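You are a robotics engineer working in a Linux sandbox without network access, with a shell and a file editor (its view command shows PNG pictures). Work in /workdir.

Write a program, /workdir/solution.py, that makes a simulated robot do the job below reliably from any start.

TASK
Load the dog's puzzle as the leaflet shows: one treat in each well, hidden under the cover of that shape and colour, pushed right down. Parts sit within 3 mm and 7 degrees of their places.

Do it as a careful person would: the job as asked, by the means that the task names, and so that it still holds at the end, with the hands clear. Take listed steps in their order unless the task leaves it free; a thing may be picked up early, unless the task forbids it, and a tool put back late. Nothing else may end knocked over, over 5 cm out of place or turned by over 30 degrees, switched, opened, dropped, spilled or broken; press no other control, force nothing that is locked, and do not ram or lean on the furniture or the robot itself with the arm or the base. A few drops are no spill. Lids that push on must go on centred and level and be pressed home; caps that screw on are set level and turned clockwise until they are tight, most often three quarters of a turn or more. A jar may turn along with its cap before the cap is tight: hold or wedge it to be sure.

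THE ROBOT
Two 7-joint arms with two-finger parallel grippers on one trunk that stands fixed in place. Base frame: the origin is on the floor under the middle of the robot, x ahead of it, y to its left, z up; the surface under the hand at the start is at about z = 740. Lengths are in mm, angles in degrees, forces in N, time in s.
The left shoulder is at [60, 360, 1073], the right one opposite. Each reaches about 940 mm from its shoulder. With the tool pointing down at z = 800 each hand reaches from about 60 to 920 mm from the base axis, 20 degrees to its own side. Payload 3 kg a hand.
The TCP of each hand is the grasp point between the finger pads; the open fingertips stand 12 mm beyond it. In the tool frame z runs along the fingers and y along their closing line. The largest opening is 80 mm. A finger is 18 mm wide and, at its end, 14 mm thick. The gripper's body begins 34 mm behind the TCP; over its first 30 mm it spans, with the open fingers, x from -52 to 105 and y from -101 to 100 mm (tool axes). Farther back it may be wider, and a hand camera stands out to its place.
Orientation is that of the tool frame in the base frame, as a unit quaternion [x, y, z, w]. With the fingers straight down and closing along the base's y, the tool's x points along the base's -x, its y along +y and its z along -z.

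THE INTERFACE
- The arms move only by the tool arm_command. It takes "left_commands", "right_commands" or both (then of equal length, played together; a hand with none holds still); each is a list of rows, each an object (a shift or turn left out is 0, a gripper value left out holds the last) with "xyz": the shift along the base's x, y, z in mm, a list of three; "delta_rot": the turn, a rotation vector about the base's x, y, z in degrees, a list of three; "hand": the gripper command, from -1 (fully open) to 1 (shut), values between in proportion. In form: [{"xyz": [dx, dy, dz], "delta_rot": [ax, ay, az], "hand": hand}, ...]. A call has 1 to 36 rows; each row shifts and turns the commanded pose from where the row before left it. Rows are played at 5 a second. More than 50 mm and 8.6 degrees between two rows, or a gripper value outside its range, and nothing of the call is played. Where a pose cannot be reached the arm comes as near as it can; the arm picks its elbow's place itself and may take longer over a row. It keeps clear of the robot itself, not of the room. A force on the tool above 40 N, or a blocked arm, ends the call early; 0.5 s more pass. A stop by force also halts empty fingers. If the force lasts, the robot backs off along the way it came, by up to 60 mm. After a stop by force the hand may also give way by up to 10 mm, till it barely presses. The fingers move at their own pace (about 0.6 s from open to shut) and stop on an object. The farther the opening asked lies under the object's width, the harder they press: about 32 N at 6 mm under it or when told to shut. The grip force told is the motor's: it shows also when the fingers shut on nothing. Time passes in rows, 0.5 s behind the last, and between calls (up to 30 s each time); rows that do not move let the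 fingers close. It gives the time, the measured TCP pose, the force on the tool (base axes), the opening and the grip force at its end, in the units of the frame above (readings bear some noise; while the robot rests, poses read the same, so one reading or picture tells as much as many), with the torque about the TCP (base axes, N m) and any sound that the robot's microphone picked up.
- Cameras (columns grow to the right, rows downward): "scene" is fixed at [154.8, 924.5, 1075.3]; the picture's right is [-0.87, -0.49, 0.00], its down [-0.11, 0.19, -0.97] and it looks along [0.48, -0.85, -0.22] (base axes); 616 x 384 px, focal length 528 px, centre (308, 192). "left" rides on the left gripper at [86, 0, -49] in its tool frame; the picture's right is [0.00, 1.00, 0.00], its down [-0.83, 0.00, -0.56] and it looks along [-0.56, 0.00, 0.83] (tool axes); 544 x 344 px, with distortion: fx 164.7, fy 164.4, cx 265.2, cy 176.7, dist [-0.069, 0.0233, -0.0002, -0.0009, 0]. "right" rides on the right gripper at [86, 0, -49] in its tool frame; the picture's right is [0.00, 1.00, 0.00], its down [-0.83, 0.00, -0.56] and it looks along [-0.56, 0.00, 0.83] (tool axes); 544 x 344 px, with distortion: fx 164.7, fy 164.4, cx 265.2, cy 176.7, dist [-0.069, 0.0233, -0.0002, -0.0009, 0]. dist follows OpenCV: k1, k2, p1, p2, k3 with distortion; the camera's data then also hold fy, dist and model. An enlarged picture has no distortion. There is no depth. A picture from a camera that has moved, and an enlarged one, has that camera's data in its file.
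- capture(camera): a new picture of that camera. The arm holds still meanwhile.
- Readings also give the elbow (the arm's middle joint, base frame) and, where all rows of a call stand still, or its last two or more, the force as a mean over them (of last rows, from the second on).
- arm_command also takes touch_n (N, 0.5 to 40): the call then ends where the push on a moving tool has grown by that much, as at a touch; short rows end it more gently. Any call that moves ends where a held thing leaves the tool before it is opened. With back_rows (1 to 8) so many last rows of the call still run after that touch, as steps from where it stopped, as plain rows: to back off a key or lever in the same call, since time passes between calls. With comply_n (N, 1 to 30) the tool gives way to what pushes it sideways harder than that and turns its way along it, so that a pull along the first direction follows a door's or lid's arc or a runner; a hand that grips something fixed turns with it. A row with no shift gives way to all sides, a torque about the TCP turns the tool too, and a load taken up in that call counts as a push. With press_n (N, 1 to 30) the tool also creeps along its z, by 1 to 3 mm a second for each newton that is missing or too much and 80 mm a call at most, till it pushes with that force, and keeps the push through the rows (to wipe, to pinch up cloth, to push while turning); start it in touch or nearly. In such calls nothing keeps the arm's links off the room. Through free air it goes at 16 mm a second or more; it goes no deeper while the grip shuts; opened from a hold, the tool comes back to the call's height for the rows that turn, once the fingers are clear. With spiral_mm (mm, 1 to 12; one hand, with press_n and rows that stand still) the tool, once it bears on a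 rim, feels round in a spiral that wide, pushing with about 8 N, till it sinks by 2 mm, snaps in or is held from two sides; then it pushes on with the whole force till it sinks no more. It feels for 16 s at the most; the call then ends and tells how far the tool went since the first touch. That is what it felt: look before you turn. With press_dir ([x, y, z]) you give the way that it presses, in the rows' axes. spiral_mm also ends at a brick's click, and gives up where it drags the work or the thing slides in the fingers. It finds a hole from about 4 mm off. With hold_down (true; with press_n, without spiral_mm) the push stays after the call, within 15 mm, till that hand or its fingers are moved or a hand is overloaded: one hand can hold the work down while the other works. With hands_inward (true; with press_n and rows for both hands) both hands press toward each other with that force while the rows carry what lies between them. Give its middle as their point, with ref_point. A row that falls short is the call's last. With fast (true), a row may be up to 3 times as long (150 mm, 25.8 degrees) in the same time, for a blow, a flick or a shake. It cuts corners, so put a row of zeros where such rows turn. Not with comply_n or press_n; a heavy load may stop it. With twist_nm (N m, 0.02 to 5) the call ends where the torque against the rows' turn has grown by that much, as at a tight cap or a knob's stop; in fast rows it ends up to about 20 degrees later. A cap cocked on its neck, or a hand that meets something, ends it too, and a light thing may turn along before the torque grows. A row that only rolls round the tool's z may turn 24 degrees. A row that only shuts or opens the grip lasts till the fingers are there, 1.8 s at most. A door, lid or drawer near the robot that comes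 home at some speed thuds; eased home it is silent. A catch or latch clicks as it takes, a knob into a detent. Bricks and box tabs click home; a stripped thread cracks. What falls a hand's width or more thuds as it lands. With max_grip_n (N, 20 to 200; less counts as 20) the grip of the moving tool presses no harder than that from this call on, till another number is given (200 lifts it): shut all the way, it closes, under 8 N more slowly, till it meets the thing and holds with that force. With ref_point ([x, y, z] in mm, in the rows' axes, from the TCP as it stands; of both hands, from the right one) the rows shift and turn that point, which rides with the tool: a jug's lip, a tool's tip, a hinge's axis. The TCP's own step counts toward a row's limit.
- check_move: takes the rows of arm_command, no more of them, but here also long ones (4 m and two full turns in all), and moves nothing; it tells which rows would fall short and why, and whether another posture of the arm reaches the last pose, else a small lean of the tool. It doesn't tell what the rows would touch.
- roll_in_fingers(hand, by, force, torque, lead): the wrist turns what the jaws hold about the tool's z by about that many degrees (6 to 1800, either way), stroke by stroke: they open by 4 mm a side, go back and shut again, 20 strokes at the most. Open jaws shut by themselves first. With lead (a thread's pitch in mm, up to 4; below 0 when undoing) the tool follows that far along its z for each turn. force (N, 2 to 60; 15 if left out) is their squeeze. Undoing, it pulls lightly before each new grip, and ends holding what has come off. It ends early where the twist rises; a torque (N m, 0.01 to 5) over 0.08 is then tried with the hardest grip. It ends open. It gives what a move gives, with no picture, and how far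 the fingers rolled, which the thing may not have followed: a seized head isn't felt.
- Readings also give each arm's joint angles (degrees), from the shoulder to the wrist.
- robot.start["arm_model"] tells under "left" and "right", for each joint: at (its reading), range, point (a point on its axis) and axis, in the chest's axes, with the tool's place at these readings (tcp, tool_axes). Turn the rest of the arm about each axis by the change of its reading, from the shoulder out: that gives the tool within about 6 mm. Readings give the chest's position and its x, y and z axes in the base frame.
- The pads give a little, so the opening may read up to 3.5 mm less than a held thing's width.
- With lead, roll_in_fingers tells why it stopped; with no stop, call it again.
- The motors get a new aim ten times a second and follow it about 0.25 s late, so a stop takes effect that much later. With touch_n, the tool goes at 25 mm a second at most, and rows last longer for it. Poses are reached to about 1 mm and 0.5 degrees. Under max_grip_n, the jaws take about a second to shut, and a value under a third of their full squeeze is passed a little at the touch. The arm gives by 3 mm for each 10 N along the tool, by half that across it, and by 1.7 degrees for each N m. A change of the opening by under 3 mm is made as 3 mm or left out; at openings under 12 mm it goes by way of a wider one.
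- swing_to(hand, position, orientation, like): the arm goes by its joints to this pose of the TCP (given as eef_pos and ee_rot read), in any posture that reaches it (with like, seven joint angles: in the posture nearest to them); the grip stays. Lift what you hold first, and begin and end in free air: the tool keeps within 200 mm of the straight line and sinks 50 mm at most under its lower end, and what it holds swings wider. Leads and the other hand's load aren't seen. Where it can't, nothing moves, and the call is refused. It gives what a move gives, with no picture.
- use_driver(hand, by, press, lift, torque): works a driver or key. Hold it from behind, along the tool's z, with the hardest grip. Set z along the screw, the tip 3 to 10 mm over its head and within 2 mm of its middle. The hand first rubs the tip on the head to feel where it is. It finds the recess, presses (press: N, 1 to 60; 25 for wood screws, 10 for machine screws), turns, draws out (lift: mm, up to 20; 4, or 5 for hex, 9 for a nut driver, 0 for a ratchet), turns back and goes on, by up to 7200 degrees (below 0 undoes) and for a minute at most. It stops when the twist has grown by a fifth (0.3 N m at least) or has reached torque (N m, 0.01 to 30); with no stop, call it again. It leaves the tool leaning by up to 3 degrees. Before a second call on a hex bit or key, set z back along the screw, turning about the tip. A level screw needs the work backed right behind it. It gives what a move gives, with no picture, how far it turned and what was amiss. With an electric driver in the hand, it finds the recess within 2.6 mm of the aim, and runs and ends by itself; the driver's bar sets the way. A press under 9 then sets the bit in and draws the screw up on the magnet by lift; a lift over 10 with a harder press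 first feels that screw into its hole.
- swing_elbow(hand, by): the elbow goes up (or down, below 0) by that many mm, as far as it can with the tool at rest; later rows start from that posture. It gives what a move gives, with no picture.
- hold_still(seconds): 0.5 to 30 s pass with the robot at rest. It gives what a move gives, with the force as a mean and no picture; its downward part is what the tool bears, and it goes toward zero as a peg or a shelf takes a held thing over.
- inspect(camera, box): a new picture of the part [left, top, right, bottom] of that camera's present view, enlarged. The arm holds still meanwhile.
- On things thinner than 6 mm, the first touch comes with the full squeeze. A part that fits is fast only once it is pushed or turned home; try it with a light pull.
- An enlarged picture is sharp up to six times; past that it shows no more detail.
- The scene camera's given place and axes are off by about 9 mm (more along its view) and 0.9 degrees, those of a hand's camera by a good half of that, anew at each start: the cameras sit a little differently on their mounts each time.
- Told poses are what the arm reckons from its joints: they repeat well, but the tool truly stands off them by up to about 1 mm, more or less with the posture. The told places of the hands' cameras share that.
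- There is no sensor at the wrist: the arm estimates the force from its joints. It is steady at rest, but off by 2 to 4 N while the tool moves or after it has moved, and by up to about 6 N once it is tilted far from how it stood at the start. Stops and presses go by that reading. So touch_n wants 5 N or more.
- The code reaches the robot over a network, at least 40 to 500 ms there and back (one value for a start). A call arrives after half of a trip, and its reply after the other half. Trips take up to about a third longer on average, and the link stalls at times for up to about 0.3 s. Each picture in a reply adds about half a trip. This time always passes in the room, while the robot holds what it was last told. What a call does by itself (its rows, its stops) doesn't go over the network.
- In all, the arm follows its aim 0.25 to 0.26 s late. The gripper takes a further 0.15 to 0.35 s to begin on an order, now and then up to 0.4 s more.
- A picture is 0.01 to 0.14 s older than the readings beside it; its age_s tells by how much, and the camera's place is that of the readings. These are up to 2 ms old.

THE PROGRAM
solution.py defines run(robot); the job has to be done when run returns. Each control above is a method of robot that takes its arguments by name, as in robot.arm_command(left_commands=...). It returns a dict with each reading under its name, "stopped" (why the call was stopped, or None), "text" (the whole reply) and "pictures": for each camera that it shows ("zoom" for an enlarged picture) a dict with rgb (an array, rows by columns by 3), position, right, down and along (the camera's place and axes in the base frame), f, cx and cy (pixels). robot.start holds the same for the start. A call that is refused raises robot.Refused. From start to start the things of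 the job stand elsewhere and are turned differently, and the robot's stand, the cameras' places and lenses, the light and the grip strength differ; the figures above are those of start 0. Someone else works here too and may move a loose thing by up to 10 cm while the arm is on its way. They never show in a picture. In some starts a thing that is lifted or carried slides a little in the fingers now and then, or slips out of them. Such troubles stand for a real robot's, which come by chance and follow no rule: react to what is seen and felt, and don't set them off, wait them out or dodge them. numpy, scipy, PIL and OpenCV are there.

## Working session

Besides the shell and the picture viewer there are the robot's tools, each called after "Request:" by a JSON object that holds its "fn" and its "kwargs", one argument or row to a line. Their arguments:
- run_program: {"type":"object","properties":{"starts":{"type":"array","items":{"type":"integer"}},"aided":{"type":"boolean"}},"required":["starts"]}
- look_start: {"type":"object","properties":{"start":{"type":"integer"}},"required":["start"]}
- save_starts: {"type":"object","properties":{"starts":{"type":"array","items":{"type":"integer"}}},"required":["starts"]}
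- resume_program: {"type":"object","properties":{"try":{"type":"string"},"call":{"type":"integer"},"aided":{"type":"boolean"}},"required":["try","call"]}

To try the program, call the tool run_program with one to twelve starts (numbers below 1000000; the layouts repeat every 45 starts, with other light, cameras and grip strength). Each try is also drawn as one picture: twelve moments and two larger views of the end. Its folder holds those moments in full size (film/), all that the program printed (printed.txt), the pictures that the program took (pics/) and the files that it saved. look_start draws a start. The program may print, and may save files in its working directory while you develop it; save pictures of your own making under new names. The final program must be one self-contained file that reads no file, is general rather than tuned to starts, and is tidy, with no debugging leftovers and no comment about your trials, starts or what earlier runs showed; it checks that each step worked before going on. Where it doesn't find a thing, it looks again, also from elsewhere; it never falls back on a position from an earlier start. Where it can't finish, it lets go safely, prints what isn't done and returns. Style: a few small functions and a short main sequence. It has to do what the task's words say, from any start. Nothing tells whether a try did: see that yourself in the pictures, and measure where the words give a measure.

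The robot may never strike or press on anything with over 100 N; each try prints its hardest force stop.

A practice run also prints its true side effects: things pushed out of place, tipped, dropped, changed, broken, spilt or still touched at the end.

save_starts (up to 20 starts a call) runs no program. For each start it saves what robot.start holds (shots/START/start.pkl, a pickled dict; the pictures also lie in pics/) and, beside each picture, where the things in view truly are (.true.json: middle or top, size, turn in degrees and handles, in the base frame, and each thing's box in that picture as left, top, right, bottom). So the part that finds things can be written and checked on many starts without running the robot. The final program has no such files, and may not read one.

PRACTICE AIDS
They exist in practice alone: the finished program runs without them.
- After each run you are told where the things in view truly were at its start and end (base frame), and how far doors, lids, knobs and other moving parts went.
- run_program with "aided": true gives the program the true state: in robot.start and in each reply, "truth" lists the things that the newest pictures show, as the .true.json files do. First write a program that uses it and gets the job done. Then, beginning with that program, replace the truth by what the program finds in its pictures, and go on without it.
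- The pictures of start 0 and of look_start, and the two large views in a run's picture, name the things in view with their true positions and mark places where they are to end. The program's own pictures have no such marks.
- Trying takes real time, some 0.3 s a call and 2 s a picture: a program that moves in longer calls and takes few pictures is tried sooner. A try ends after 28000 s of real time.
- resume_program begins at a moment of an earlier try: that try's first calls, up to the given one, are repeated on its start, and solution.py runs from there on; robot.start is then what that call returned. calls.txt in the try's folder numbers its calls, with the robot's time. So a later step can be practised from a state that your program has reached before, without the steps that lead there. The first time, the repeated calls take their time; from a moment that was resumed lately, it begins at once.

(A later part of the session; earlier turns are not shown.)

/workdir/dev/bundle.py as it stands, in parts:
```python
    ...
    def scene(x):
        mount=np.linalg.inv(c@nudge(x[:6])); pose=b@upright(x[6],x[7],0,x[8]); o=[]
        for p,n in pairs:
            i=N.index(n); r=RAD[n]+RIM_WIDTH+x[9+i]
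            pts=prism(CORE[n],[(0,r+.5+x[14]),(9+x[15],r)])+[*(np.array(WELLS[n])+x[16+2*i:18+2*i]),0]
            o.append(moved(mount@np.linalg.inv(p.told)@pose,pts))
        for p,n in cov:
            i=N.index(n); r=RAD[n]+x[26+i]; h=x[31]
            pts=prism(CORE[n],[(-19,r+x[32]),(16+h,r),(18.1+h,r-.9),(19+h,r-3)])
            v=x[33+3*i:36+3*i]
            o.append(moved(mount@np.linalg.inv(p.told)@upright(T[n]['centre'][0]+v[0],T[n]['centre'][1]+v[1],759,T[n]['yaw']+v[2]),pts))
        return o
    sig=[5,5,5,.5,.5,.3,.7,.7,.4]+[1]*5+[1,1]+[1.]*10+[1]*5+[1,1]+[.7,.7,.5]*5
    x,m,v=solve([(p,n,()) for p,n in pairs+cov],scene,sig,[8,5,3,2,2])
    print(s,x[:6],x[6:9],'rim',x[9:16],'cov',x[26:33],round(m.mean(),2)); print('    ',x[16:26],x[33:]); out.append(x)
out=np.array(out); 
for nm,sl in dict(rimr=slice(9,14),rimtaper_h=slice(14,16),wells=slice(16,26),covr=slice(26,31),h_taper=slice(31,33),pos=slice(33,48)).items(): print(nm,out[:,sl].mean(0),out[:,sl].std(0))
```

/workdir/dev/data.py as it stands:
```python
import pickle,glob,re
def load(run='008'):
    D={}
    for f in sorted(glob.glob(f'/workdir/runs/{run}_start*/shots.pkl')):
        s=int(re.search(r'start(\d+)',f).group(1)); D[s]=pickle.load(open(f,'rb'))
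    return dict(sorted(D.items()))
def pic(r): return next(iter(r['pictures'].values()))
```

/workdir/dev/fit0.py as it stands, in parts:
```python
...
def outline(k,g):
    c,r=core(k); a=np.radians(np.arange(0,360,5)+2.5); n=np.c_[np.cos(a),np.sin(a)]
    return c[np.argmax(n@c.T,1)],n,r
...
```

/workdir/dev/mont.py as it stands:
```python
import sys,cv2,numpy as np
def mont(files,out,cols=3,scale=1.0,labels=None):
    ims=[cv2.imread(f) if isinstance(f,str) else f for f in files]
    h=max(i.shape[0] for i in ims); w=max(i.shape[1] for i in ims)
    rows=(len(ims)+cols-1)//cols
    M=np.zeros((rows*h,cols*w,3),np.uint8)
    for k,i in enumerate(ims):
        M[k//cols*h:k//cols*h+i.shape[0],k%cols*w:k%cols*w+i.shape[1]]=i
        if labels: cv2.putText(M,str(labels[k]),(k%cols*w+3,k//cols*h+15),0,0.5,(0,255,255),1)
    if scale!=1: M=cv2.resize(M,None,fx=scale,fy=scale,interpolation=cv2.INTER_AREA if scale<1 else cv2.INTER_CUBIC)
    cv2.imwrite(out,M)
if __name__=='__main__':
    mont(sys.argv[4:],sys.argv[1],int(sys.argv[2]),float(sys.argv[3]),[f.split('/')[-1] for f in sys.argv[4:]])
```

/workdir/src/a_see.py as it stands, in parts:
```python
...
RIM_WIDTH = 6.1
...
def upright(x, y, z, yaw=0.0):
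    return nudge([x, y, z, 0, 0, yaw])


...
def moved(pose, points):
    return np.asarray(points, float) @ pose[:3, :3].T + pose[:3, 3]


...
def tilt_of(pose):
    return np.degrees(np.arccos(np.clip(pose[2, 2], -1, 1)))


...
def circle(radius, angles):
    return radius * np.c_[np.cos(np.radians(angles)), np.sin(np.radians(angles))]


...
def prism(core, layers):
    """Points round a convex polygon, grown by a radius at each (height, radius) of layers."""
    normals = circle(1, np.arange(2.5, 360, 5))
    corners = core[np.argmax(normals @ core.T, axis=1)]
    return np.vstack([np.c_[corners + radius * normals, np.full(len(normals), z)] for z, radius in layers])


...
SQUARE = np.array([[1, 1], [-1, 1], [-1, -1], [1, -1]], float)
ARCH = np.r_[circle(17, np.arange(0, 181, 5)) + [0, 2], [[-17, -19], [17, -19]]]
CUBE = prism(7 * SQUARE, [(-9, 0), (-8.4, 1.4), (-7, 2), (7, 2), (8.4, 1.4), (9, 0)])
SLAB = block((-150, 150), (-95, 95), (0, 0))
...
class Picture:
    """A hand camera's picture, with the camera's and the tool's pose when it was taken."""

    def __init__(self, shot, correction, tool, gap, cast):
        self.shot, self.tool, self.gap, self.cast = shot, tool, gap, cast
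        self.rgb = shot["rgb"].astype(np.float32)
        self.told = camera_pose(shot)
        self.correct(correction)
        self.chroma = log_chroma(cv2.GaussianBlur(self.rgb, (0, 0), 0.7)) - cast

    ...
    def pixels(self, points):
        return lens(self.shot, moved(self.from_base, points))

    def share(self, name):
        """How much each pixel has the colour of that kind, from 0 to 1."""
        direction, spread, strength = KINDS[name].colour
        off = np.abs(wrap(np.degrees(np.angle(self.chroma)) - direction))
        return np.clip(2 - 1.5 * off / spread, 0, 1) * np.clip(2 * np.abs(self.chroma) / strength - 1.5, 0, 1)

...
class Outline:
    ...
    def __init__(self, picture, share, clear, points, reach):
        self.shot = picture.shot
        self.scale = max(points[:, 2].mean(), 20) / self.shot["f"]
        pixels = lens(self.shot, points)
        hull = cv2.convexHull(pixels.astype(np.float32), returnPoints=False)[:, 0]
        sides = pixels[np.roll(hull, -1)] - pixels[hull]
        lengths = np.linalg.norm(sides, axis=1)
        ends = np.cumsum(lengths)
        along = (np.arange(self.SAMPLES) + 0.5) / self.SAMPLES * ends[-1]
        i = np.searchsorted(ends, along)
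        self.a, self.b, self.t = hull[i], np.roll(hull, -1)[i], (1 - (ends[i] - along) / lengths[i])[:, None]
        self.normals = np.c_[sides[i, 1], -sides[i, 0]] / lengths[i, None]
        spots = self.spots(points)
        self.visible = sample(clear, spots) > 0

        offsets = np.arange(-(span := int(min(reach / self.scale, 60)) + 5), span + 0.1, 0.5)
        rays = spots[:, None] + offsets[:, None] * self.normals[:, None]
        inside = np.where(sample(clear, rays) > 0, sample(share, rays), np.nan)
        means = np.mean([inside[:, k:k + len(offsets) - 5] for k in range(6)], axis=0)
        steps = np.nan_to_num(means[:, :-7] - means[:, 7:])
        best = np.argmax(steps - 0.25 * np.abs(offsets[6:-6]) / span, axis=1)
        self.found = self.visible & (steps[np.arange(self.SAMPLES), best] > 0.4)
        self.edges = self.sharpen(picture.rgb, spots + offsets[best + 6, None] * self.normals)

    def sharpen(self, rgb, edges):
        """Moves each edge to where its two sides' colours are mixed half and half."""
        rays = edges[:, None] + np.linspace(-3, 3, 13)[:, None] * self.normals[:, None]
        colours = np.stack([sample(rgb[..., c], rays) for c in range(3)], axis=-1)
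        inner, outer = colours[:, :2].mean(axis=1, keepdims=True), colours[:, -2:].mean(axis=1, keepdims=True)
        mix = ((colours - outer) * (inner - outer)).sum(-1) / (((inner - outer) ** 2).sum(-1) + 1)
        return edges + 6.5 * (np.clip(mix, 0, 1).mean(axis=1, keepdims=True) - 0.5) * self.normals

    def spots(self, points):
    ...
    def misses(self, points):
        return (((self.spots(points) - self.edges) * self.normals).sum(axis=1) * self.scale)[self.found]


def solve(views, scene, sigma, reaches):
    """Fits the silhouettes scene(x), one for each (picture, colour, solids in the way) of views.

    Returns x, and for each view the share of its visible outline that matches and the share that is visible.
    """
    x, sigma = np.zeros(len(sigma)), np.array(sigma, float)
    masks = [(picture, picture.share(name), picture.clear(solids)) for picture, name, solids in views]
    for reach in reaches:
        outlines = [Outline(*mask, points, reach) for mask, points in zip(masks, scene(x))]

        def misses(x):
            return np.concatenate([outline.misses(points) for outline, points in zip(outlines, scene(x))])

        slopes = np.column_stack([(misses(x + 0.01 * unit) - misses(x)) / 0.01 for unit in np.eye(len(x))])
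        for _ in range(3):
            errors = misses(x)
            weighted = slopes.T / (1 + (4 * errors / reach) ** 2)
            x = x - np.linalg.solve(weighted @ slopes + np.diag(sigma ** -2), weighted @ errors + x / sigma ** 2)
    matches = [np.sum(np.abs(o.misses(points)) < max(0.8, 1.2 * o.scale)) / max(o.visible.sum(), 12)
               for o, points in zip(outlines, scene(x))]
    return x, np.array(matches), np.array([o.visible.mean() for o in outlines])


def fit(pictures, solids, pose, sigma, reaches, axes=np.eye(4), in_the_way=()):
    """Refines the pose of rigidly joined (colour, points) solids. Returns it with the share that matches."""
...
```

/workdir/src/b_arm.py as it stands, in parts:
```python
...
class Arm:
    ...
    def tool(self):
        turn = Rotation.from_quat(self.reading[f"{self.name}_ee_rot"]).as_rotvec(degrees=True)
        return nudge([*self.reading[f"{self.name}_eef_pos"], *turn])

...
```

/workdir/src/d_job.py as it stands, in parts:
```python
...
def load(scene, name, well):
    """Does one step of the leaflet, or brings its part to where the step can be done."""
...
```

```bash
cd /workdir/runs/009_start3; python3 ../../dev/mont.py ../../dev/m.png 3 1 o026.jpg o027.jpg o028.jpg o029.jpg o030.jpg o031.jpg o032.jpg o033.jpg o034.jpg; grep -n -B12 -A3 SETBACK log.txt | cut -c1-200; grep -B12 -A3 SETBACK ../009_start0/log.txt | cut -c1-200;  grep -E 'put_treat measure treat|Force|force|^load' ../009_start0/log.txt | cut -c1-200
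```

```text
446-  R t461 n3 {'max_grip_n': 20} [464.5 124.1 794.3  80.7  -0.2] gap 16.5 F [0.7, 0.2, 1.2] J [ 11  49  42 105 -45  45  -4] 
447-  R t463 n5  [464.3 124.1 859.8  80.7   0. ] gap 16.5 F [2.3, 1.4, -0.1] J [  8  42  46 107 -40  49  -6] 
448-  R t464 n5  [464.9 126.7 859.7  82.1   0. ] gap 16.5 F [0.2, -0.4, 0.2] J [  8  42  46 106 -40  49  -8] 
449-   fit bring_over measure treat [464.9 126.7 845.2  -7.9   0.2] d [ 0.6  0.9 -1.9  0.1  0.7] match 1.00 pic 104
450-   fit seat_seen measure_well red [464.3 126.6 770.   -7.8   0. ] d [ 0.6 -0.9  0.8 -0.   0. ] match 1.00 pic 104
451-lower (array([464.9, 125.7, 779.8,  -7.8,   0. ]), array([464.3, 124.5, 796.2,  82.1,   0.8]))
452-  R t466 n7  [464.3 125.3 812.3  82.3   0.7] gap 16.5 F [1.4, 0.5, 0.7] J [ 11  46  42 106 -43  44  -6] 
453-  R t468 n8 {'touch_n': 6} [464.2 123.7 795.6  82.1   0.8] gap 16.5 F [1.0, -0.2, 2.4] J [ 11  48  42 106 -46  43  -4] 
454-  R t470 n1  [464.2 123.7 795.6  82.1   0.8] gap 30.6 F [1.0, 0.0, 2.5] J [ 11  48  42 106 -46  43  -4] 
455-  R t471 n5  [464.4 124.5 859.8  82.1   0.8] gap 30.6 F [0.6, -0.1, -0.3] J [  7  42  47 108 -40  48  -7] 
456-   fit put_treat measure_well red [464.3 126.6 770.   -7.8   0. ] d [ 0.8 -1.1  0.8  0.   0. ] match 1.00 pic 105
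457-   fit put_treat measure treat [464.9 125.7 779.8  -7.8   0. ] d [ 0.1 -2.3 -0.1 -0.5  0. ] match 0.49 pic 105
458:SETBACK the treat is not where it was expected pic 105
459-recover 
460-  L t472 n1  [ 380.7  520.3 1049.6   -0.2   -0.1] gap 40.9 F [-0.3, 0.1, -1.5] J [-36 -33   9 154   6  59 -32] 
461-  L t474 n3  [ 380.7  520.3 1049.6   -0.2   -0.1] gap 40.9 F [-0.3, 0.2, -1.4] J [-36 -33   9 154   6  59 -32] 
  L t566 n1  [572.  274.  794.5 -18.2   2.2] gap 30.8 F [-0.8, -3.0, -1.0] J [  4  25   5 134  -5  19  -6] 
  L t568 n5  [571.3 274.1 859.8 -18.1   1.9] gap 30.8 F [-0.6, -1.1, -0.3] J [  3  15   6 135  -3  28  -6] 
   fit put_treat measure_well purple [576.7 273.1 770.  161.9   0. ] d [-1.  -0.4  0.5 -0.   0. ] match 1.00 pic 107
   fit put_treat measure treat [575.6 272.8 779.6 -18.1   0. ] d [-3.   0.9 -0.2  0.6  0. ] match 0.69 pic 107
load ('treat', 'purple')
 plan treat [572.6 273.6 779.4 -17.5   0. ] left Grip(turn=0, lean=0, skew=0, shift=0) goal [576.7 273.1 779.  -18.1   0. ] cost 0.0
  L t570 n5  [573.1 273.3 859.6 -17.2   0.4] gap 30.8 F [-0.4, -2.0, -1.3] J [  3  16   6 134  -3  30  -6] 
  L t571 n1  [573.1 273.5 859.7 -17.2  -0. ] gap 37.6 F [-0.6, -1.1, -0.6] J [  3  16   6 134  -3  31  -5] 
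   fit remeasure measure treat [572.6 273.6 779.4 -17.5   0. ] d [-0.   0.3 -0.1  0.3  0. ] match 0.69 pic 108
  L t573 n4  [572.6 274.1 839.1 -17.2  -0. ] gap 37.6 F [0.2, -1.4, -1.3] J [  4  19   6 134  -4  28  -5] 
  L t576 n8 {'touch_n': 9} [572.4 274.5 793.  -17.2  -0. ] gap 37.6 F [0.0, -2.8, -1.5] J [  4  25   5 132  -5  22  -4] 
   fit remeasure measure treat [572.6 273.9 779.3 -17.2   0. ] d [ 0.8 -0.5 -0.3  0.  -0. ] match 0.59 pic 109
SETBACK the treat is not where it was expected pic 109
  L t580 n14  [ 380.4  520.  1050.5   -0.2    0.1] gap 37.6 F [-0.8, -2.4, -2.7] J [-15 -33 -11 153  -6  60 -22] 
END 3 pics 109 real 597 leaflets [array([829., 174., 740.,  -4.,   0.]), array([ 892., -534.,  740.,    0.,    0.])]
load ('treat', 'red')
  L t85 n8 {'touch_n': 6} [ 690.1  149.1  791.9 -108.    -2.5] gap 16.8 F [0.4, -2.9, -2.8] J [  3  44  18  98 -23  41 -74] stopped in row 8 (left hand): the force on the tool changed by as much as wa
   fit put_treat measure treat [691.9 150.4 779.5 -18.1   0. ] d [ 0.9  4.2 -0.2  2.   0. ] match 0.84 pic 27
load ('treat', 'red')
   fit put_treat measure treat [691.8 150.6 779.5 -18.1   0. ] d [ 1.   2.8 -0.2 -0.4  0. ] match 0.86 pic 31
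load ('treat', 'red')
   fit put_treat measure treat [690.2 150.1 779.6 -18.1   0. ] d [-2.7  0.5 -0.2  0.1  0. ] match 0.84 pic 35
load ('treat', 'red')
   fit put_treat measure treat [691.7 150.7 779.5 -18.1   0. ] d [ 0.9  1.7 -0.2  0.2  0. ] match 0.85 pic 39
load ('treat', 'red')
   fit put_treat measure treat [691.8 150.7 779.5 -18.1   0. ] d [ 0.9  3.1 -0.2 -0.2  0. ] match 0.72 pic 43
load ('treat', 'red')
   fit put_treat measure treat [690.1 150.  779.6 -18.1   0. ] d [-2.6  0.6 -0.2 -0.2  0. ] match 0.89 pic 47
load ('treat', 'red')
   fit put_treat measure treat [691.6 150.8 779.5 -18.1   0. ] d [ 2.2  2.3 -0.2 -1.1  0. ] match 0.91 pic 51
load ('treat', 'red')
   fit put_treat measure treat [690.1 149.9 779.6 -18.1   0. ] d [-3.5  0.8 -0.2 -0.6  0. ] match 0.75 pic 55
load ('treat', 'red')
  L t272 n8 {'touch_n': 6} [ 692.3  152.6  793.9 -108.1    2.2] gap 16.8 F [1.6, -0.3, -1.0] J [ -1  45  21  99 -19  40 -79] stopped in row 8 (left hand): the force on the tool changed by as much as w
   fit put_treat measure treat [691.9 150.6 779.5 -18.1   0. ] d [ 1.2  1.5 -0.2 -0.   0. ] match 0.76 pic 59
load ('treat', 'red')
  L t294 n8 {'touch_n': 6} [ 692.3  153.4  793.8 -108.1    2.6] gap 16.8 F [0.4, -0.3, 2.0] J [ -2  45  21  98 -19  40 -80] stopped in row 8 (left hand): the force on the tool changed by as much as wa
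   fit put_treat measure treat [691.8 150.5 779.4 -18.1   0. ] d [ 0.9  1.9 -0.2 -0.1  0. ] match 0.89 pic 63
load ('treat', 'red')
   fit put_treat measure treat [691.8 150.7 779.5 -18.1   0. ] d [ 1.3  1.8 -0.2 -0.1  0. ] match 0.84 pic 67
load ('treat', 'red')
   fit put_treat measure treat [691.8 150.6 779.5 -18.1   0. ] d [ 0.6  1.1 -0.2  0.2  0. ] match 0.82 pic 71
load ('treat', 'blue')
  L t364 n8 {'touch_n': 6} [ 599.6  178.6  792.1 -107.9   -2.3] gap 16.8 F [0.6, -1.7, 0.3] J [ -1  33  19 121 -25  30 -71] stopped in row 7 (left hand): the force on the tool passed its limit at 40 N
   fit put_treat measure treat [601.4 180.2 779.6 -18.1   0. ] d [-0.3  0.8 -0.   1.6  0. ] match 0.69 pic 75
load ('treat', 'yellow')
   fit put_treat measure treat [509.7 209.1 779.4 -18.1   0. ] d [-3.5  1.4 -0.2  1.2  0. ] match 1.00 pic 79
load ('treat', 'yellow')
   fit put_treat measure treat [508.3 208.2 779.5 -18.1   0. ] d [-0.6 -1.9 -0.2  0.   0. ] match 0.97 pic 83
load ('treat', 'purple')
  L t455 n8 {'touch_n': 6} [577.5 271.5 791.7 -18.   -2.9] gap 16.8 F [-0.8, -1.3, -0.2] J [  5  26   4 129  -5  27  -4] stopped in row 8 (left hand): the force on the tool changed by as much as was a
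   fit put_treat measure treat [575.9 272.6 779.6 -18.1   0. ] d [-4.4  1.2 -0.2 -0.   0. ] match 0.71 pic 87
load ('treat', 'purple')
   fit put_treat measure treat [575.6 272.7 779.5 -18.1   0. ] d [-2.6  1.4 -0.1 -0.4  0. ] match 0.66 pic 91
load ('treat', 'purple')
   fit put_treat measure treat [575.5 272.7 779.5 -18.1   0. ] d [-2.5  1.5 -0.1 -0.1 -0. ] match 0.69 pic 95
load ('treat', 'purple')
   fit put_treat measure treat [575.8 272.7 779.5 -18.1   0. ] d [-3.2  1.3 -0.1  0.   0. ] match 0.68 pic 99
load ('treat', 'purple')
   fit put_treat measure treat [575.7 272.9 779.5 -18.1   0. ] d [-2.4  0.6 -0.1 -0.2  0. ] match 0.69 pic 103
load ('treat', 'purple')
   fit put_treat measure treat [575.6 272.8 779.6 -18.1   0. ] d [-3.   0.9 -0.2  0.6  0. ] match 0.69 pic 107
load ('treat', 'purple')
```

View /workdir/dev/m.png

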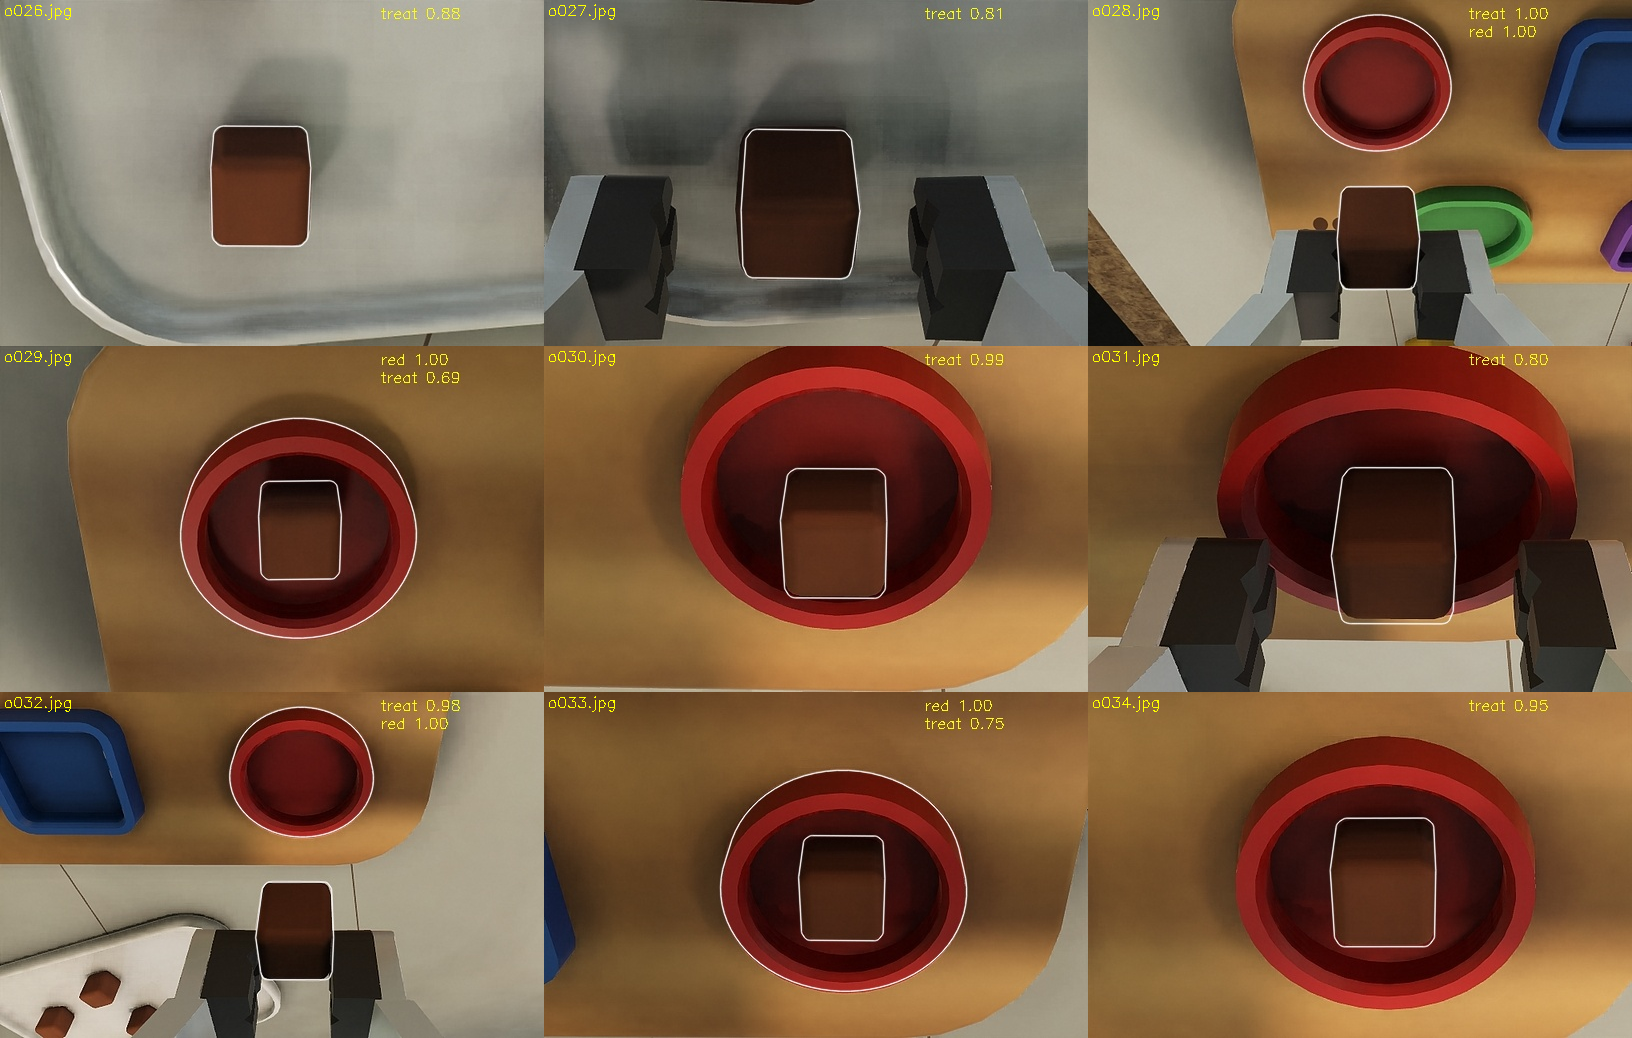

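```bash
cd /workdir; cat > dev/rl.py <<'E'
import sys,time,pickle,re,glob; sys.path[:0]=['/workdir/dev']
exec(''.join(open(f).read() for f in sorted(glob.glob('/workdir/src/[a-z]_*.py'))))
from mont import mont
np.set_printoptions(suppress=True,linewidth=200,precision=2)
def load_run(d):
    R=pickle.load(open(f'/workdir/runs/{d}/shots.pkl','rb')); R['log']=open(f'/workdir/runs/{d}/log.txt').read().splitlines()
    R['S']={s['n']:s for s in R['shots']}; return R
def P(R,n):
    s=R['S'][n]; return Picture(s['shot'],s['correction'],s['tool'],s['gap'],s['cast'])
def fits(R):
    for l in R['log']:
        m=re.match(r'\s+fit (\S+) (\S+) (\w+) \[(.*?)\] d \[(.*?)\] match (\S+) pic (\d+)',l)
        if m: yield dict(who=m[1],fn=m[2],name=m[3],p=np.array(m[4].split(),float),d=np.array(m[5].split(),float),match=float(m[6]),n=int(m[7]))
def draw(p,solids,text=''):
    im=np.ascontiguousarray(p.rgb[...,::-1].astype(np.uint8))
    for s in solids: cv2.polylines(im,[cv2.convexHull((np.clip(p.pixels(s)-.5,-2000,2000)*16).astype(np.int32))],True,(255,255,255),1,cv2.LINE_AA,4)
    cv2.putText(im,text,(300,18),0,.5,(0,255,255),1); return im
E
cat > dev/t_treat.py <<'E'
from rl import *
def cube(a,h,r):
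    t=np.radians([0,22,45,68,90]); return prism((a-r)*SQUARE,[(s*(h-r+r*np.sin(u)),r*np.cos(u)) for s in(1,-1) for u in t])
for d in ['009_start0','009_start3']:
    R=load_run(d); F=[f for f in fits(R) if f['who']=='remeasure' and f['name']=='treat']
    for f,g in zip(F,F[1:]):
        if g['n']!=f['n']+1 or R['S'][g['n']]['tool'][2,3]>800: continue
        ps=[P(R,f['n']),P(R,g['n'])]; v=f['p']+f['d']; z0=744 if v[2]<760 else 770; pose=upright(v[0],v[1],z0,v[3])
        def scene(x): return [moved(p.from_base@pose@upright(x[0],x[1],x[2]+9+x[5],x[3]),cube(9+x[4],9+x[5],2+x[6])) for p in ps]
        x,m,vis=solve([(p,'treat',()) for p in ps],scene,[5,5,3,3,1,1,1],[6,4,2,1.5,1,1])
        print(d,f['n'],R['S'][f['n']]['arm'],z0,x,m)
E
python3 dev/t_treat.py
```

```text
009_start0 24 left 744 [ 0.38  2.48  0.8  -0.45 -0.17 -0.27  0.36] [1. 1.]
009_start0 28 left 770 [ 0.11  0.21  0.86  0.14 -0.11 -0.13  0.66] [0.93 0.94]
009_start0 32 left 770 [ 0.36 -0.05  0.21 -0.15  0.01 -0.25  0.72] [0.9  0.89]
009_start0 36 left 770 [ 0.2   0.18  0.99 -0.56 -0.13 -0.22  0.58] [0.93 0.95]
009_start0 40 left 770 [ 0.13  0.33  1.35 -0.05 -0.11 -0.29  0.64] [0.89 0.89]
009_start0 44 left 770 [ 0.25 -0.01  0.94 -0.02 -0.05 -0.36  0.73] [0.86 0.9 ]
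009_start0 48 left 770 [-0.11  0.35  0.72 -0.02 -0.08 -0.07  0.75] [0.97 0.95]
009_start0 52 left 770 [ 0.04  0.04  0.84  0.21 -0.05 -0.3   0.65] [0.9  0.88]
009_start0 56 left 770 [ 0.22 -0.03  0.52 -0.4  -0.09 -0.09  0.62] [0.88 0.9 ]
009_start0 60 left 770 [-0.03 -0.53  0.18 -0.15 -0.02 -0.17  0.72] [0.84 0.96]
009_start0 64 left 770 [ 0.27  0.29  0.93 -0.77 -0.14 -0.26  0.5 ] [0.91 0.94]
009_start0 68 left 770 [ 0.03 -0.32  0.7   0.05 -0.03 -0.34  0.65] [0.88 0.93]
009_start0 72 left 744 [ 0.26  2.41  0.67 -0.18 -0.1  -0.23  0.57] [1. 1.]
009_start0 76 left 744 [-2.01 -0.15  0.38  0.35 -0.06 -0.19  0.67] [0.99 0.97]
009_start0 80 right 770 [ 0.03 -0.52  0.91  0.11 -0.1  -0.14  0.77] [1. 1.]
009_start0 84 left 744 [-2.08 -0.14  0.49  0.08 -0.07 -0.13  0.71] [1.   0.99]
009_start0 88 left 770 [ 0.66 -0.07  0.93  0.42 -0.14 -0.44  0.7 ] [0.81 0.82]
009_start0 92 left 770 [ 0.64 -0.17  1.01  0.21 -0.25 -0.43  0.63] [0.8 0.8]
009_start0 96 left 770 [ 1.86  0.09  2.86  0.47 -0.08 -1.65  1.37] [0.82 0.81]
009_start0 100 left 770 [ 1.02 -0.15  2.1   0.54 -0.23 -0.97  0.98] [0.79 0.72]
009_start0 104 left 770 [ 0.85 -0.21  2.53  0.27 -0.18 -1.23  0.96] [0.8  0.78]
009_start0 108 left 770 [ 0.52 -0.13  1.58  0.44 -0.24 -0.55  0.69] [0.78 0.74]
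009_start3 26 left 744 [ 0.18  2.07  0.45 -0.19 -0.11 -0.26  0.52] [0.89 0.84]
009_start3 30 right 770 [ 0.03 -0.21  1.39 -0.16 -0.07 -0.52  0.58] [0.99 0.97]
009_start3 34 right 770 [ 0.13  0.15  1.29  0.37 -0.03 -0.56  0.74] [0.96 0.97]
009_start3 38 right 770 [-0.12 -0.22  1.92  0.21 -0.12 -0.51  0.77] [0.97 0.96]
009_start3 42 right 770 [ 0.11 -0.04  1.52  0.24 -0.05 -0.65  0.73] [0.96 0.97]
009_start3 46 right 770 [ 0.03 -0.3   1.71  0.32 -0.08 -0.49  0.75] [0.99 1.  ]
009_start3 50 right 770 [ 0.07  0.12  2.06  0.34 -0.09 -0.75  0.71] [0.97 0.93]
009_start3 54 right 770 [-0.02 -0.32  2.2  -0.01 -0.13 -0.67  0.67] [0.99 0.95]
009_start3 58 right 770 [-0.01 -0.29  2.55  0.46 -0.14 -0.68  0.67] [0.95 0.96]
009_start3 62 right 770 [ 0.13  0.42  1.57  0.2  -0.05 -0.7   0.74] [0.96 0.96]
009_start3 66 right 770 [-0.1   0.36  1.23  0.26 -0.03 -0.55  0.72] [0.95 0.93]
009_start3 70 right 770 [ 0.05 -0.33  2.02  0.13 -0.1  -0.65  0.66] [0.99 0.91]
009_start3 74 right 770 [ 0.07 -0.08  1.65  0.1  -0.04 -0.65  0.81] [0.94 0.97]
009_start3 78 right 770 [ 0.02  0.38  1.95  0.19 -0.06 -0.75  0.79] [0.96 0.9 ]
009_start3 82 right 770 [ 0.04  0.27  1.8  -0.02 -0.08 -0.55  0.81] [0.89 0.95]
009_start3 86 right 770 [-0.    0.1   1.52  0.17 -0.07 -0.59  0.64] [0.94 0.96]
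009_start3 90 right 770 [ 0.09 -0.01  1.84  0.46 -0.11 -0.56  0.73] [0.91 0.99]
009_start3 94 right 770 [ 0.01 -0.17  2.06  0.26 -0.1  -0.67  0.72] [0.95 1.  ]
009_start3 98 right 770 [ 0.06  0.08  1.74  0.35 -0.11 -0.56  0.72] [0.95 0.97]
009_start3 102 right 770 [ 0.22 -0.54  2.42  0.58 -0.12 -0.79  0.51] [0.99 0.94]
009_start3 128 right 770 [ 0.24 -0.08  1.31  0.4  -0.16 -0.57  0.51] [0.94 0.97]
009_start3 132 right 770 [-0.09  0.22  1.29 -0.02 -0.04 -0.58  0.7 ] [0.97 1.  ]
```

```bash
cd /workdir; python3 - <<'E'
s=open('src/a_see.py').read()
s=s.replace('CUBE = prism(7 * SQUARE, [(-9, 0), (-8.4, 1.4), (-7, 2), (7, 2), (8.4, 1.4), (9, 0)])',
 'CUBE = prism(6.22 * SQUARE, [(side * (6.2 + z), r) for r, z in circle(2.7, range(0, 91, 30)) for side in (1, -1)])')
open('src/a_see.py','w').write(s)
E
cat > dev/t2.py <<'E'
from rl import *
ims=[]
for d in ['009_start0','009_start3']:
    R=load_run(d); last=None
    for f in list(fits(R))[:90]:
        if f['name']!='treat': continue
        p=P(R,f['n']); v=f['p']
        if f['who']=='bring_over':
            pose=upright(*v[:4]); o,m=fit([p],[('treat',CUBE)],pose,(4,.7,3,.7,8,1),[14,8,4,2,1.5],axes=p.tool)
            print(d,f['n'],'in hand (tool frame)',moved(np.linalg.inv(p.tool),o[:3,3]),'tilt',round(tilt_of(o),1),round(m,2),'   at grasp',last)
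        elif p.tool[2,3]<800:
            z=753 if v[2]<760 else 779
            o,m=fit([p],[('treat',CUBE)],upright(*v[:2],z,v[3]),(6,6,.1,.2,.2,8),[14,8,4,2,1.5]); last=(round(p.tool[2,3]-z,1),o[:2,3],R['S'][f['n']]['arm'],[l for l in R['log'][[i for i,l in enumerate(R['log']) if l.endswith('pic %d'%f['n'])][0]:] if 'max_grip' in l][:1][0][32:70])
R=load_run('009_start0')
for n in [75,79,87,89,104,71]:
    p=P(R,n); ims+= [draw(p,[]),cv2.cvtColor((p.share('treat')*255).astype(np.uint8),cv2.COLOR_GRAY2BGR)]
mont(ims,'dev/m.png',4,.75)
E
python3 dev/t2.py
```

```text
009_start0 26 in hand (tool frame) [ 3.69  1.18 11.34] tilt 3.9 1.0    at grasp (np.float64(10.4), array([648.46, 442.82]), 'left', '48.9 438.2 763.8 -87.9  -0.2] gap 16.8')
009_start0 30 in hand (tool frame) [-0.43  0.83 14.03] tilt 0.6 0.98    at grasp (np.float64(14.1), array([692.69, 153.69]), 'left', '693.4  154.1  793.  -106.7   -0.1] gap')
009_start0 34 in hand (tool frame) [-0.23  0.   14.59] tilt 1.5 1.0    at grasp (np.float64(14.3), array([692.72, 153.2 ]), 'left', '692.9 153.9 793.5 -17.9  -0.1] gap 16.')
009_start0 38 in hand (tool frame) [-0.96  0.53 14.98] tilt 0.6 1.0    at grasp (np.float64(15.0), array([688.4 , 149.81]), 'left', ' 688.1  151.2  794.2 -107.7   -0.3] ga')
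009_start0 42 in hand (tool frame) [-0.33  0.76 14.25] tilt 0.2 0.98    at grasp (np.float64(14.5), array([692.33, 151.25]), 'left', ' 692.6  152.5  793.6 -107.     0.1] ga')
009_start0 46 in hand (tool frame) [-0.74 -0.04 15.27] tilt 0.8 1.0    at grasp (np.float64(15.1), array([692.77, 153.1 ]), 'left', '692.6 154.1 794.2 -18.1  -0.2] gap 16.')
009_start0 50 in hand (tool frame) [-0.3   0.37 15.28] tilt 0.7 0.95    at grasp (np.float64(15.2), array([687.84, 149.96]), 'left', ' 688.5  149.8  794.4 -109.     0.1] ga')
009_start0 54 in hand (tool frame) [-0.53 -0.1  14.63] tilt 1.3 1.0    at grasp (np.float64(14.6), array([693.8 , 152.91]), 'left', '693.3 153.  793.4 -19.2   0.1] gap 16.')
009_start0 58 in hand (tool frame) [-0.43  0.66 14.64] tilt 0.6 1.0    at grasp (np.float64(14.7), array([687.61, 149.98]), 'left', ' 687.5  150.3  793.8 -107.8    0.1] ga')
009_start0 62 in hand (tool frame) [-0.95  0.7  14.47] tilt 0.3 1.0    at grasp (np.float64(14.5), array([692.91, 151.78]), 'left', ' 692.8  152.3  793.7 -107.6    0.2] ga')
009_start0 66 in hand (tool frame) [-0.39  0.79 15.33] tilt 0.2 1.0    at grasp (np.float64(15.1), array([692.8 , 151.57]), 'left', ' 692.3  152.5  794.1 -107.6    0.1] ga')
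009_start0 70 in hand (tool frame) [-0.19  0.81 15.28] tilt 0.2 1.0    at grasp (np.float64(15.4), array([693.29, 151.86]), 'left', ' 693.9  152.4  794.5 -108.1    0.2] ga')
009_start0 74 in hand (tool frame) [ 3.77  0.88 11.81] tilt 4.0 1.0    at grasp (np.float64(10.3), array([712.81, 451.69]), 'left', '713.4 447.1 764.  -79.9  -0.2] gap 16.')
009_start0 78 in hand (tool frame) [ 3.74  0.21 11.34] tilt 4.7 1.0    at grasp (np.float64(11.3), array([641.09, 494.3 ]), 'left', '646.4 494.7 763.   -1.4   0.1] gap 16.')
009_start0 82 in hand (tool frame) [-1.49  0.57 14.93] tilt 1.9 0.98    at grasp (np.float64(14.4), array([504.63, 210.75]), 'right', '504.3 209.3 793.5  73.5   0.2] gap 16.')
009_start3 28 in hand (tool frame) [ 3.66 -0.57 11.77] tilt 4.9 1.0    at grasp (np.float64(10.7), array([573.3 , 283.89]), 'left', '74.4 279.2 763.8 -82.3  -0.3] gap 16.9')
009_start3 32 in hand (tool frame) [ 1.2  -0.47 14.68] tilt 1.6 1.0    at grasp (np.float64(15.2), array([466.09, 131.99]), 'right', '66.1 132.7 794.   82.7  -0.4] gap 16.7')
009_start3 36 in hand (tool frame) [ 1.44 -0.31 14.38] tilt 1.9 1.0    at grasp (np.float64(15.3), array([465.11, 123.71]), 'right', '465.2 124.8 793.5  81.2  -0.3] gap 16.')
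009_start3 40 in hand (tool frame) [ 1.15 -0.42 15.32] tilt 1.5 1.0    at grasp (np.float64(15.2), array([465.62, 124.25]), 'right', '465.6 124.4 794.   81.4  -0.2] gap 16.')
009_start3 44 in hand (tool frame) [-0.09 -0.33 15.1 ] tilt 1.3 1.0    at grasp (np.float64(15.3), array([464.22, 123.66]), 'right', '463.7 123.3 794.5  81.4   0.3] gap 16.')
009_start3 48 in hand (tool frame) [ 0.72 -0.31 14.68] tilt 1.5 0.98    at grasp (np.float64(14.7), array([464.66, 125.3 ]), 'right', '464.8 125.6 794.   81.9  -0.2] gap 16.')
009_start3 52 in hand (tool frame) [ 0.96 -0.47 14.85] tilt 1.5 1.0    at grasp (np.float64(15.4), array([465.15, 124.93]), 'right', '464.7 125.  794.1  81.5  -0.1] gap 16.')
009_start3 56 in hand (tool frame) [ 1.36 -0.2  14.65] tilt 2.0 1.0    at grasp (np.float64(15.2), array([464.41, 124.85]), 'right', '464.6 125.  794.4  81.1   0.1] gap 16.')
009_start3 60 in hand (tool frame) [ 1.55 -0.22 15.5 ] tilt 1.6 1.0    at grasp (np.float64(14.1), array([465.07, 125.03]), 'right', '465.6 125.2 794.8  82.   -0.3] gap 16.')
009_start3 64 in hand (tool frame) [ 0.93 -0.43 15.  ] tilt 1.6 0.98    at grasp (np.float64(14.8), array([466.04, 124.83]), 'right', '466.3 125.3 794.3  82.5   0.3] gap 16.')
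009_start3 68 in hand (tool frame) [ 1.11 -0.35 14.75] tilt 1.7 1.0    at grasp (np.float64(14.9), array([464.58, 124.31]), 'right', '464.4 124.8 793.9  81.1  -0.2] gap 16.')
009_start3 72 in hand (tool frame) [ 1.16 -0.46 15.64] tilt 1.2 1.0    at grasp (np.float64(14.2), array([464.98, 123.98]), 'right', '465.7 124.3 794.6  81.5  -0.3] gap 16.')
009_start3 76 in hand (tool frame) [ 0.28 -0.21 14.6 ] tilt 2.0 1.0    at grasp (np.float64(14.5), array([464.76, 124.15]), 'right', '464.7 123.2 793.5  81.    0.2] gap 16.')
009_start3 80 in hand (tool frame) [-0.82 -0.26 15.09] tilt 1.0 1.0    at grasp (np.float64(15.0), array([464.97, 124.14]), 'right', '464.2 122.7 794.1  81.8   0. ] gap 16.')
009_start3 84 in hand (tool frame) [ 1.38 -0.62 14.74] tilt 1.6 1.0    at grasp (np.float64(15.0), array([465.47, 125.35]), 'right', '465.2 125.5 794.1  81.2  -0.2] gap 16.')
```

View /workdir/dev/m.png

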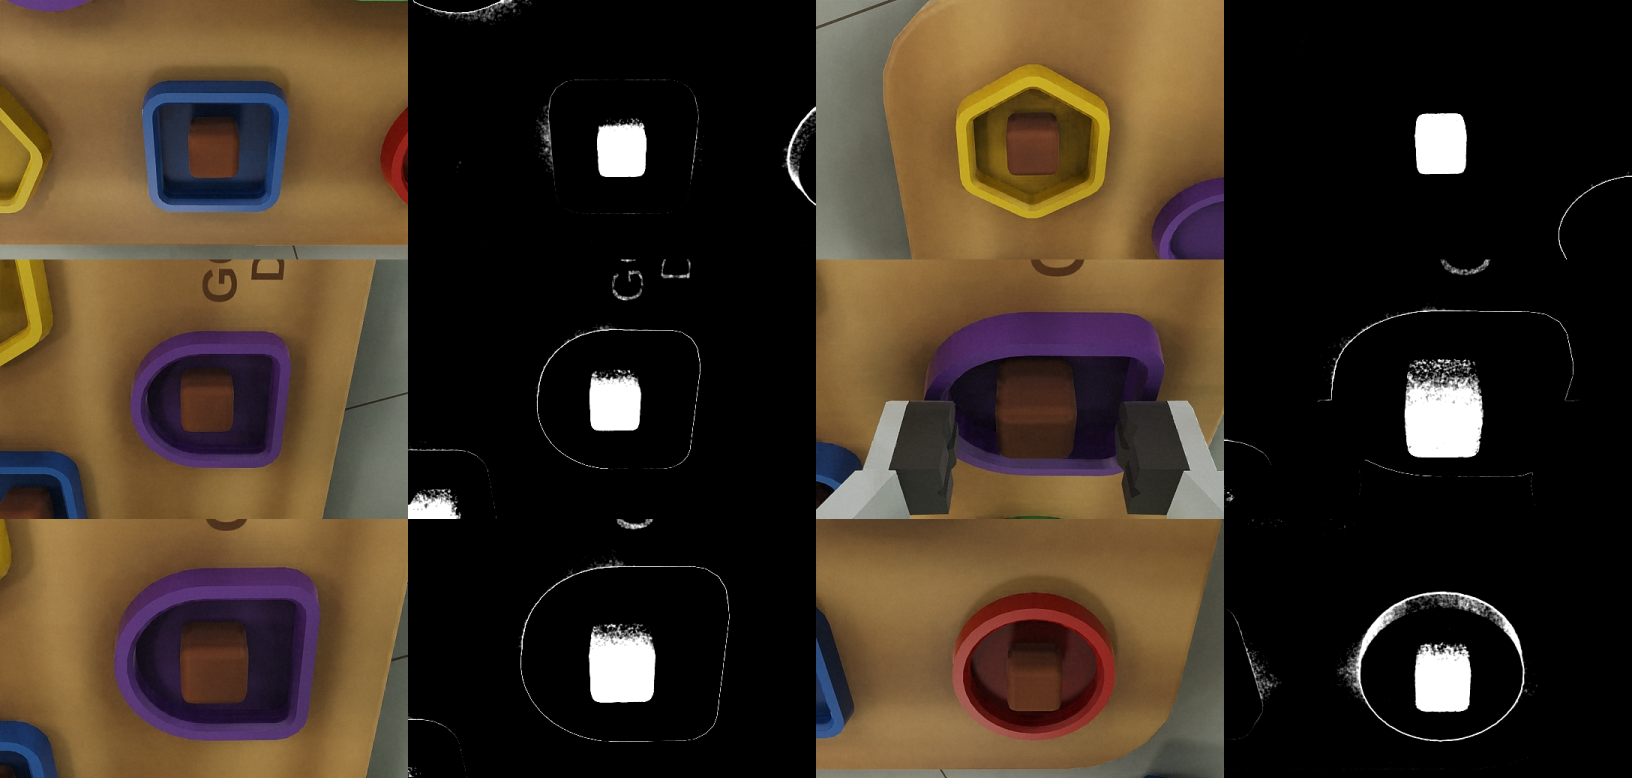

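```bash
cd /workdir; python3 - <<'E'
s=open('src/a_see.py').read()
s=s.replace('''        self.edges = self.sharpen(picture.rgb, spots + offsets[best + 6, None] * self.normals)
''','''        self.edges, contrast = self.sharpen(picture.rgb, spots + offsets[best + 6, None] * self.normals)
        self.trust = (contrast ** 2 / (contrast ** 2 + 15 ** 2))[self.found]
''')
s=s.replace('''"""Moves each edge to where its two sides' colours are mixed half and half."""''','''"""Moves each edge to where its two sides' colours are mixed half and half, and tells their contrast."""''')
s=s.replace('''        mix = ((colours - outer) * (inner - outer)).sum(-1) / (((inner - outer) ** 2).sum(-1) + 1)
        return edges + 6.5 * (np.clip(mix, 0, 1).mean(axis=1, keepdims=True) - 0.5) * self.normals
''','''        contrast = np.linalg.norm(inner - outer, axis=-1)
        mix = np.clip(((colours - outer) * (inner - outer)).sum(-1) / (contrast ** 2 + 1), 0, 1)
        return edges + 6.5 * (mix.mean(axis=1, keepdims=True) - 0.5) * self.normals, contrast[:, 0]
''')
s=s.replace('''        for _ in range(3):
            errors = misses(x)
            weighted = slopes.T / (1''','''        trust = np.concatenate([outline.trust for outline in outlines])
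        for _ in range(3):
            errors = misses(x)
            weighted = slopes.T * trust / (1''')
open('src/a_see.py','w').write(s)
s=open('dev/bundle.py').read()
s=s.replace("[(0,r+.5+x[14]),(9+x[15],r)]","[(x[14],r),(9+x[15],r)]")
s=s.replace("[(-19,r+x[32]),(16+h,r),(18.1+h,r-.9),(19+h,r-3)]","[(-19,r+x[32]),(19+h-q,r),(19+h-.29*q,r-.29*q),(19+h,r-q)]").replace("h=x[31]","h=x[31]; q=3+x[48]").replace("+[.7,.7,.5]*5","+[.7,.7,.5]*5+[2]").replace("pos=slice(33,48)","pos=slice(33,48),q=slice(48,49)")
s=s.replace("[5,5,5,.5,.5,.3,.7,.7,.4]+[1]*5+[1,1]","[5,5,5,.5,.5,.3,.7,.7,.4]+[1]*5+[2,2]").replace("[8,5,3,2,2]","[8,5,3,2,2,1.5,1]")
open('dev/bundle.py','w').write(s)
E
python3 dev/t_see.py >/dev/null; python3 dev/bundle.py | tail -7
cat > dev/t_rim.py <<'E'
from rl import *
CORE={'red':np.zeros((1,2)),'blue':17*SQUARE,'yellow':circle(20.8,np.arange(0,360,60)),'purple':ARCH,'green':np.array([[8.,0],[-8,0]])}
RAD={'red':21.5,'blue':3,'yellow':3,'purple':3,'green':19.5}
for d in ['009_start0','009_start3']:
    R=load_run(d); F=[f for f in fits(R) if f['fn']=='measure_well' and f['who']=='put_treat']
    for f in F[:1]+F[-14:]:
        n=f['name']
        if f['n']+2 not in R['S'] or R['S'][f['n']+2]['tool'][2,3]>800 or R['S'][f['n']+2]['tool'][2,3]<785 or R['S'][f['n']+2]['arm']!=R['S'][f['n']]['arm']: continue
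        ps=[P(R,f['n']+k) for k in (0,1,2)]; v=f['p']+f['d']; pose=upright(v[0],v[1],770,v[3]); r=RAD[n]+RIM_WIDTH
        def scene(x): return [moved(p.from_base@pose@upright(x[0],x[1],0,x[2]),prism(CORE[n],[(x[3],r+x[5]),(9+x[4],r+x[5])])) for p in ps]
        x,m,vis=solve([(p,n,()) for p in ps],scene,[5,5,1,3,3,1],[6,4,2,1.5,1,1])
        print(d,f['n'],n,x,m)
E
python3 dev/t_rim.py
```

```text
rimr [0.1  0.17 0.07 0.23 0.08] [0.09 0.06 0.08 0.1  0.1 ]
rimtaper_h [-1.43 -0.38] [0.53 0.51]
wells [-0.12 -0.17  0.08 -0.18  0.3  -0.25  0.09  0.08 -0.11 -0.32] [0.31 0.28 0.22 0.17 0.38 0.16 0.19 0.2  0.23 0.24]
covr [-0.19 -0.05 -0.06 -0.14 -0.09] [0.06 0.13 0.09 0.07 0.09]
h_taper [-0.4  -0.23] [0.2  0.09]
pos [ 0.11  0.14  0.    0.13 -0.06 -0.    0.17  0.04 -0.02 -0.01  0.04  0.   -0.12  0.18 -0.01] [0.22 0.47 0.   0.27 0.47 0.04 0.38 0.49 0.02 0.34 0.4  0.03 0.28 0.66 0.05]
q [0.46] [0.32]
009_start0 27 red [0.03 0.12 0.   0.48 0.63 0.23] [0.93 0.88 0.98]
009_start0 55 red [-1.18  0.01 -0.02 -1.4  -0.49  0.37] [1.   0.9  0.95]
009_start0 59 red [ 0.02  0.57  0.   -0.3   0.05  0.34] [0.88 0.88 1.  ]
009_start0 63 red [ 0.04  0.   -0.01  0.6   0.85  0.1 ] [0.88 0.85 0.98]
009_start0 67 red [-0.08  0.51 -0.01 -0.04  0.36  0.25] [0.86 0.86 0.97]
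009_start0 87 purple [-0.29  0.01 -0.11 -0.1   0.47  0.13] [1. 1. 1.]
009_start0 91 purple [-0.13 -0.04 -0.11  0.22  0.66  0.08] [1.   1.   0.98]
009_start0 95 purple [-0.64  0.07 -0.13 -0.72  0.    0.17] [1. 1. 1.]
009_start0 99 purple [-0.08  0.08 -0.14 -0.03  0.52  0.06] [1.   1.   0.98]
009_start0 103 purple [-0.38 -0.06 -0.14 -0.52  0.38  0.07] [1.   0.99 1.  ]
009_start0 107 purple [ 0.01 -0.03 -0.1   0.26  0.75  0.04] [1.   1.   0.98]
009_start3 61 red [0.09 0.57 0.01 0.14 0.38 0.33] [1.   1.   0.91]
009_start3 65 red [ 0.06  0.62  0.02 -0.01  0.42  0.3 ] [1.   1.   0.91]
009_start3 69 red [0.02 0.25 0.02 0.4  0.59 0.28] [1.   1.   0.91]
009_start3 73 red [0.06 0.34 0.02 0.67 0.85 0.24] [1.   1.   0.92]
009_start3 77 red [0.06 0.29 0.02 0.72 0.83 0.21] [1.   1.   0.92]
009_start3 81 red [0.11 0.02 0.01 1.31 1.15 0.19] [1.  1.  0.9]
009_start3 85 red [0.11 0.59 0.   0.09 0.32 0.36] [1.   1.   0.93]
009_start3 89 red [-0.1   0.    0.02  0.54  0.75  0.21] [1.   1.   0.95]
009_start3 93 red [-0.02  0.16  0.01  0.7   0.85  0.23] [1.   1.   0.93]
009_start3 97 red [-0.    0.2   0.01  0.52  0.69  0.26] [1.   1.   0.88]
009_start3 101 red [-0.03  0.11  0.02  0.85  0.95  0.22] [1.   1.   0.92]
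009_start3 131 red [ 0.09  0.43 -0.    0.53  0.66  0.26] [1.   1.   0.93]Traceback (most recent call last):
  File "/workdir/dev/t_see.py", line 25, in <module>
    m,q=fit_standing(p,k,T[k]['centre'][0]+3,T[k]['centre'][1]-3,TABLE); o+=f' {k[0]}{err(m,T[k],KINDS[k].period).round(1)} {q:.2f}'
        ~~~~~~~~~~~~^^^^^^^^^^^^^^^^^^^^^^^^^^^^^^^^^^^^^^^^^^^^^^^^^^^
TypeError: fit_standing() takes 3 positional arguments but 5 were given
```

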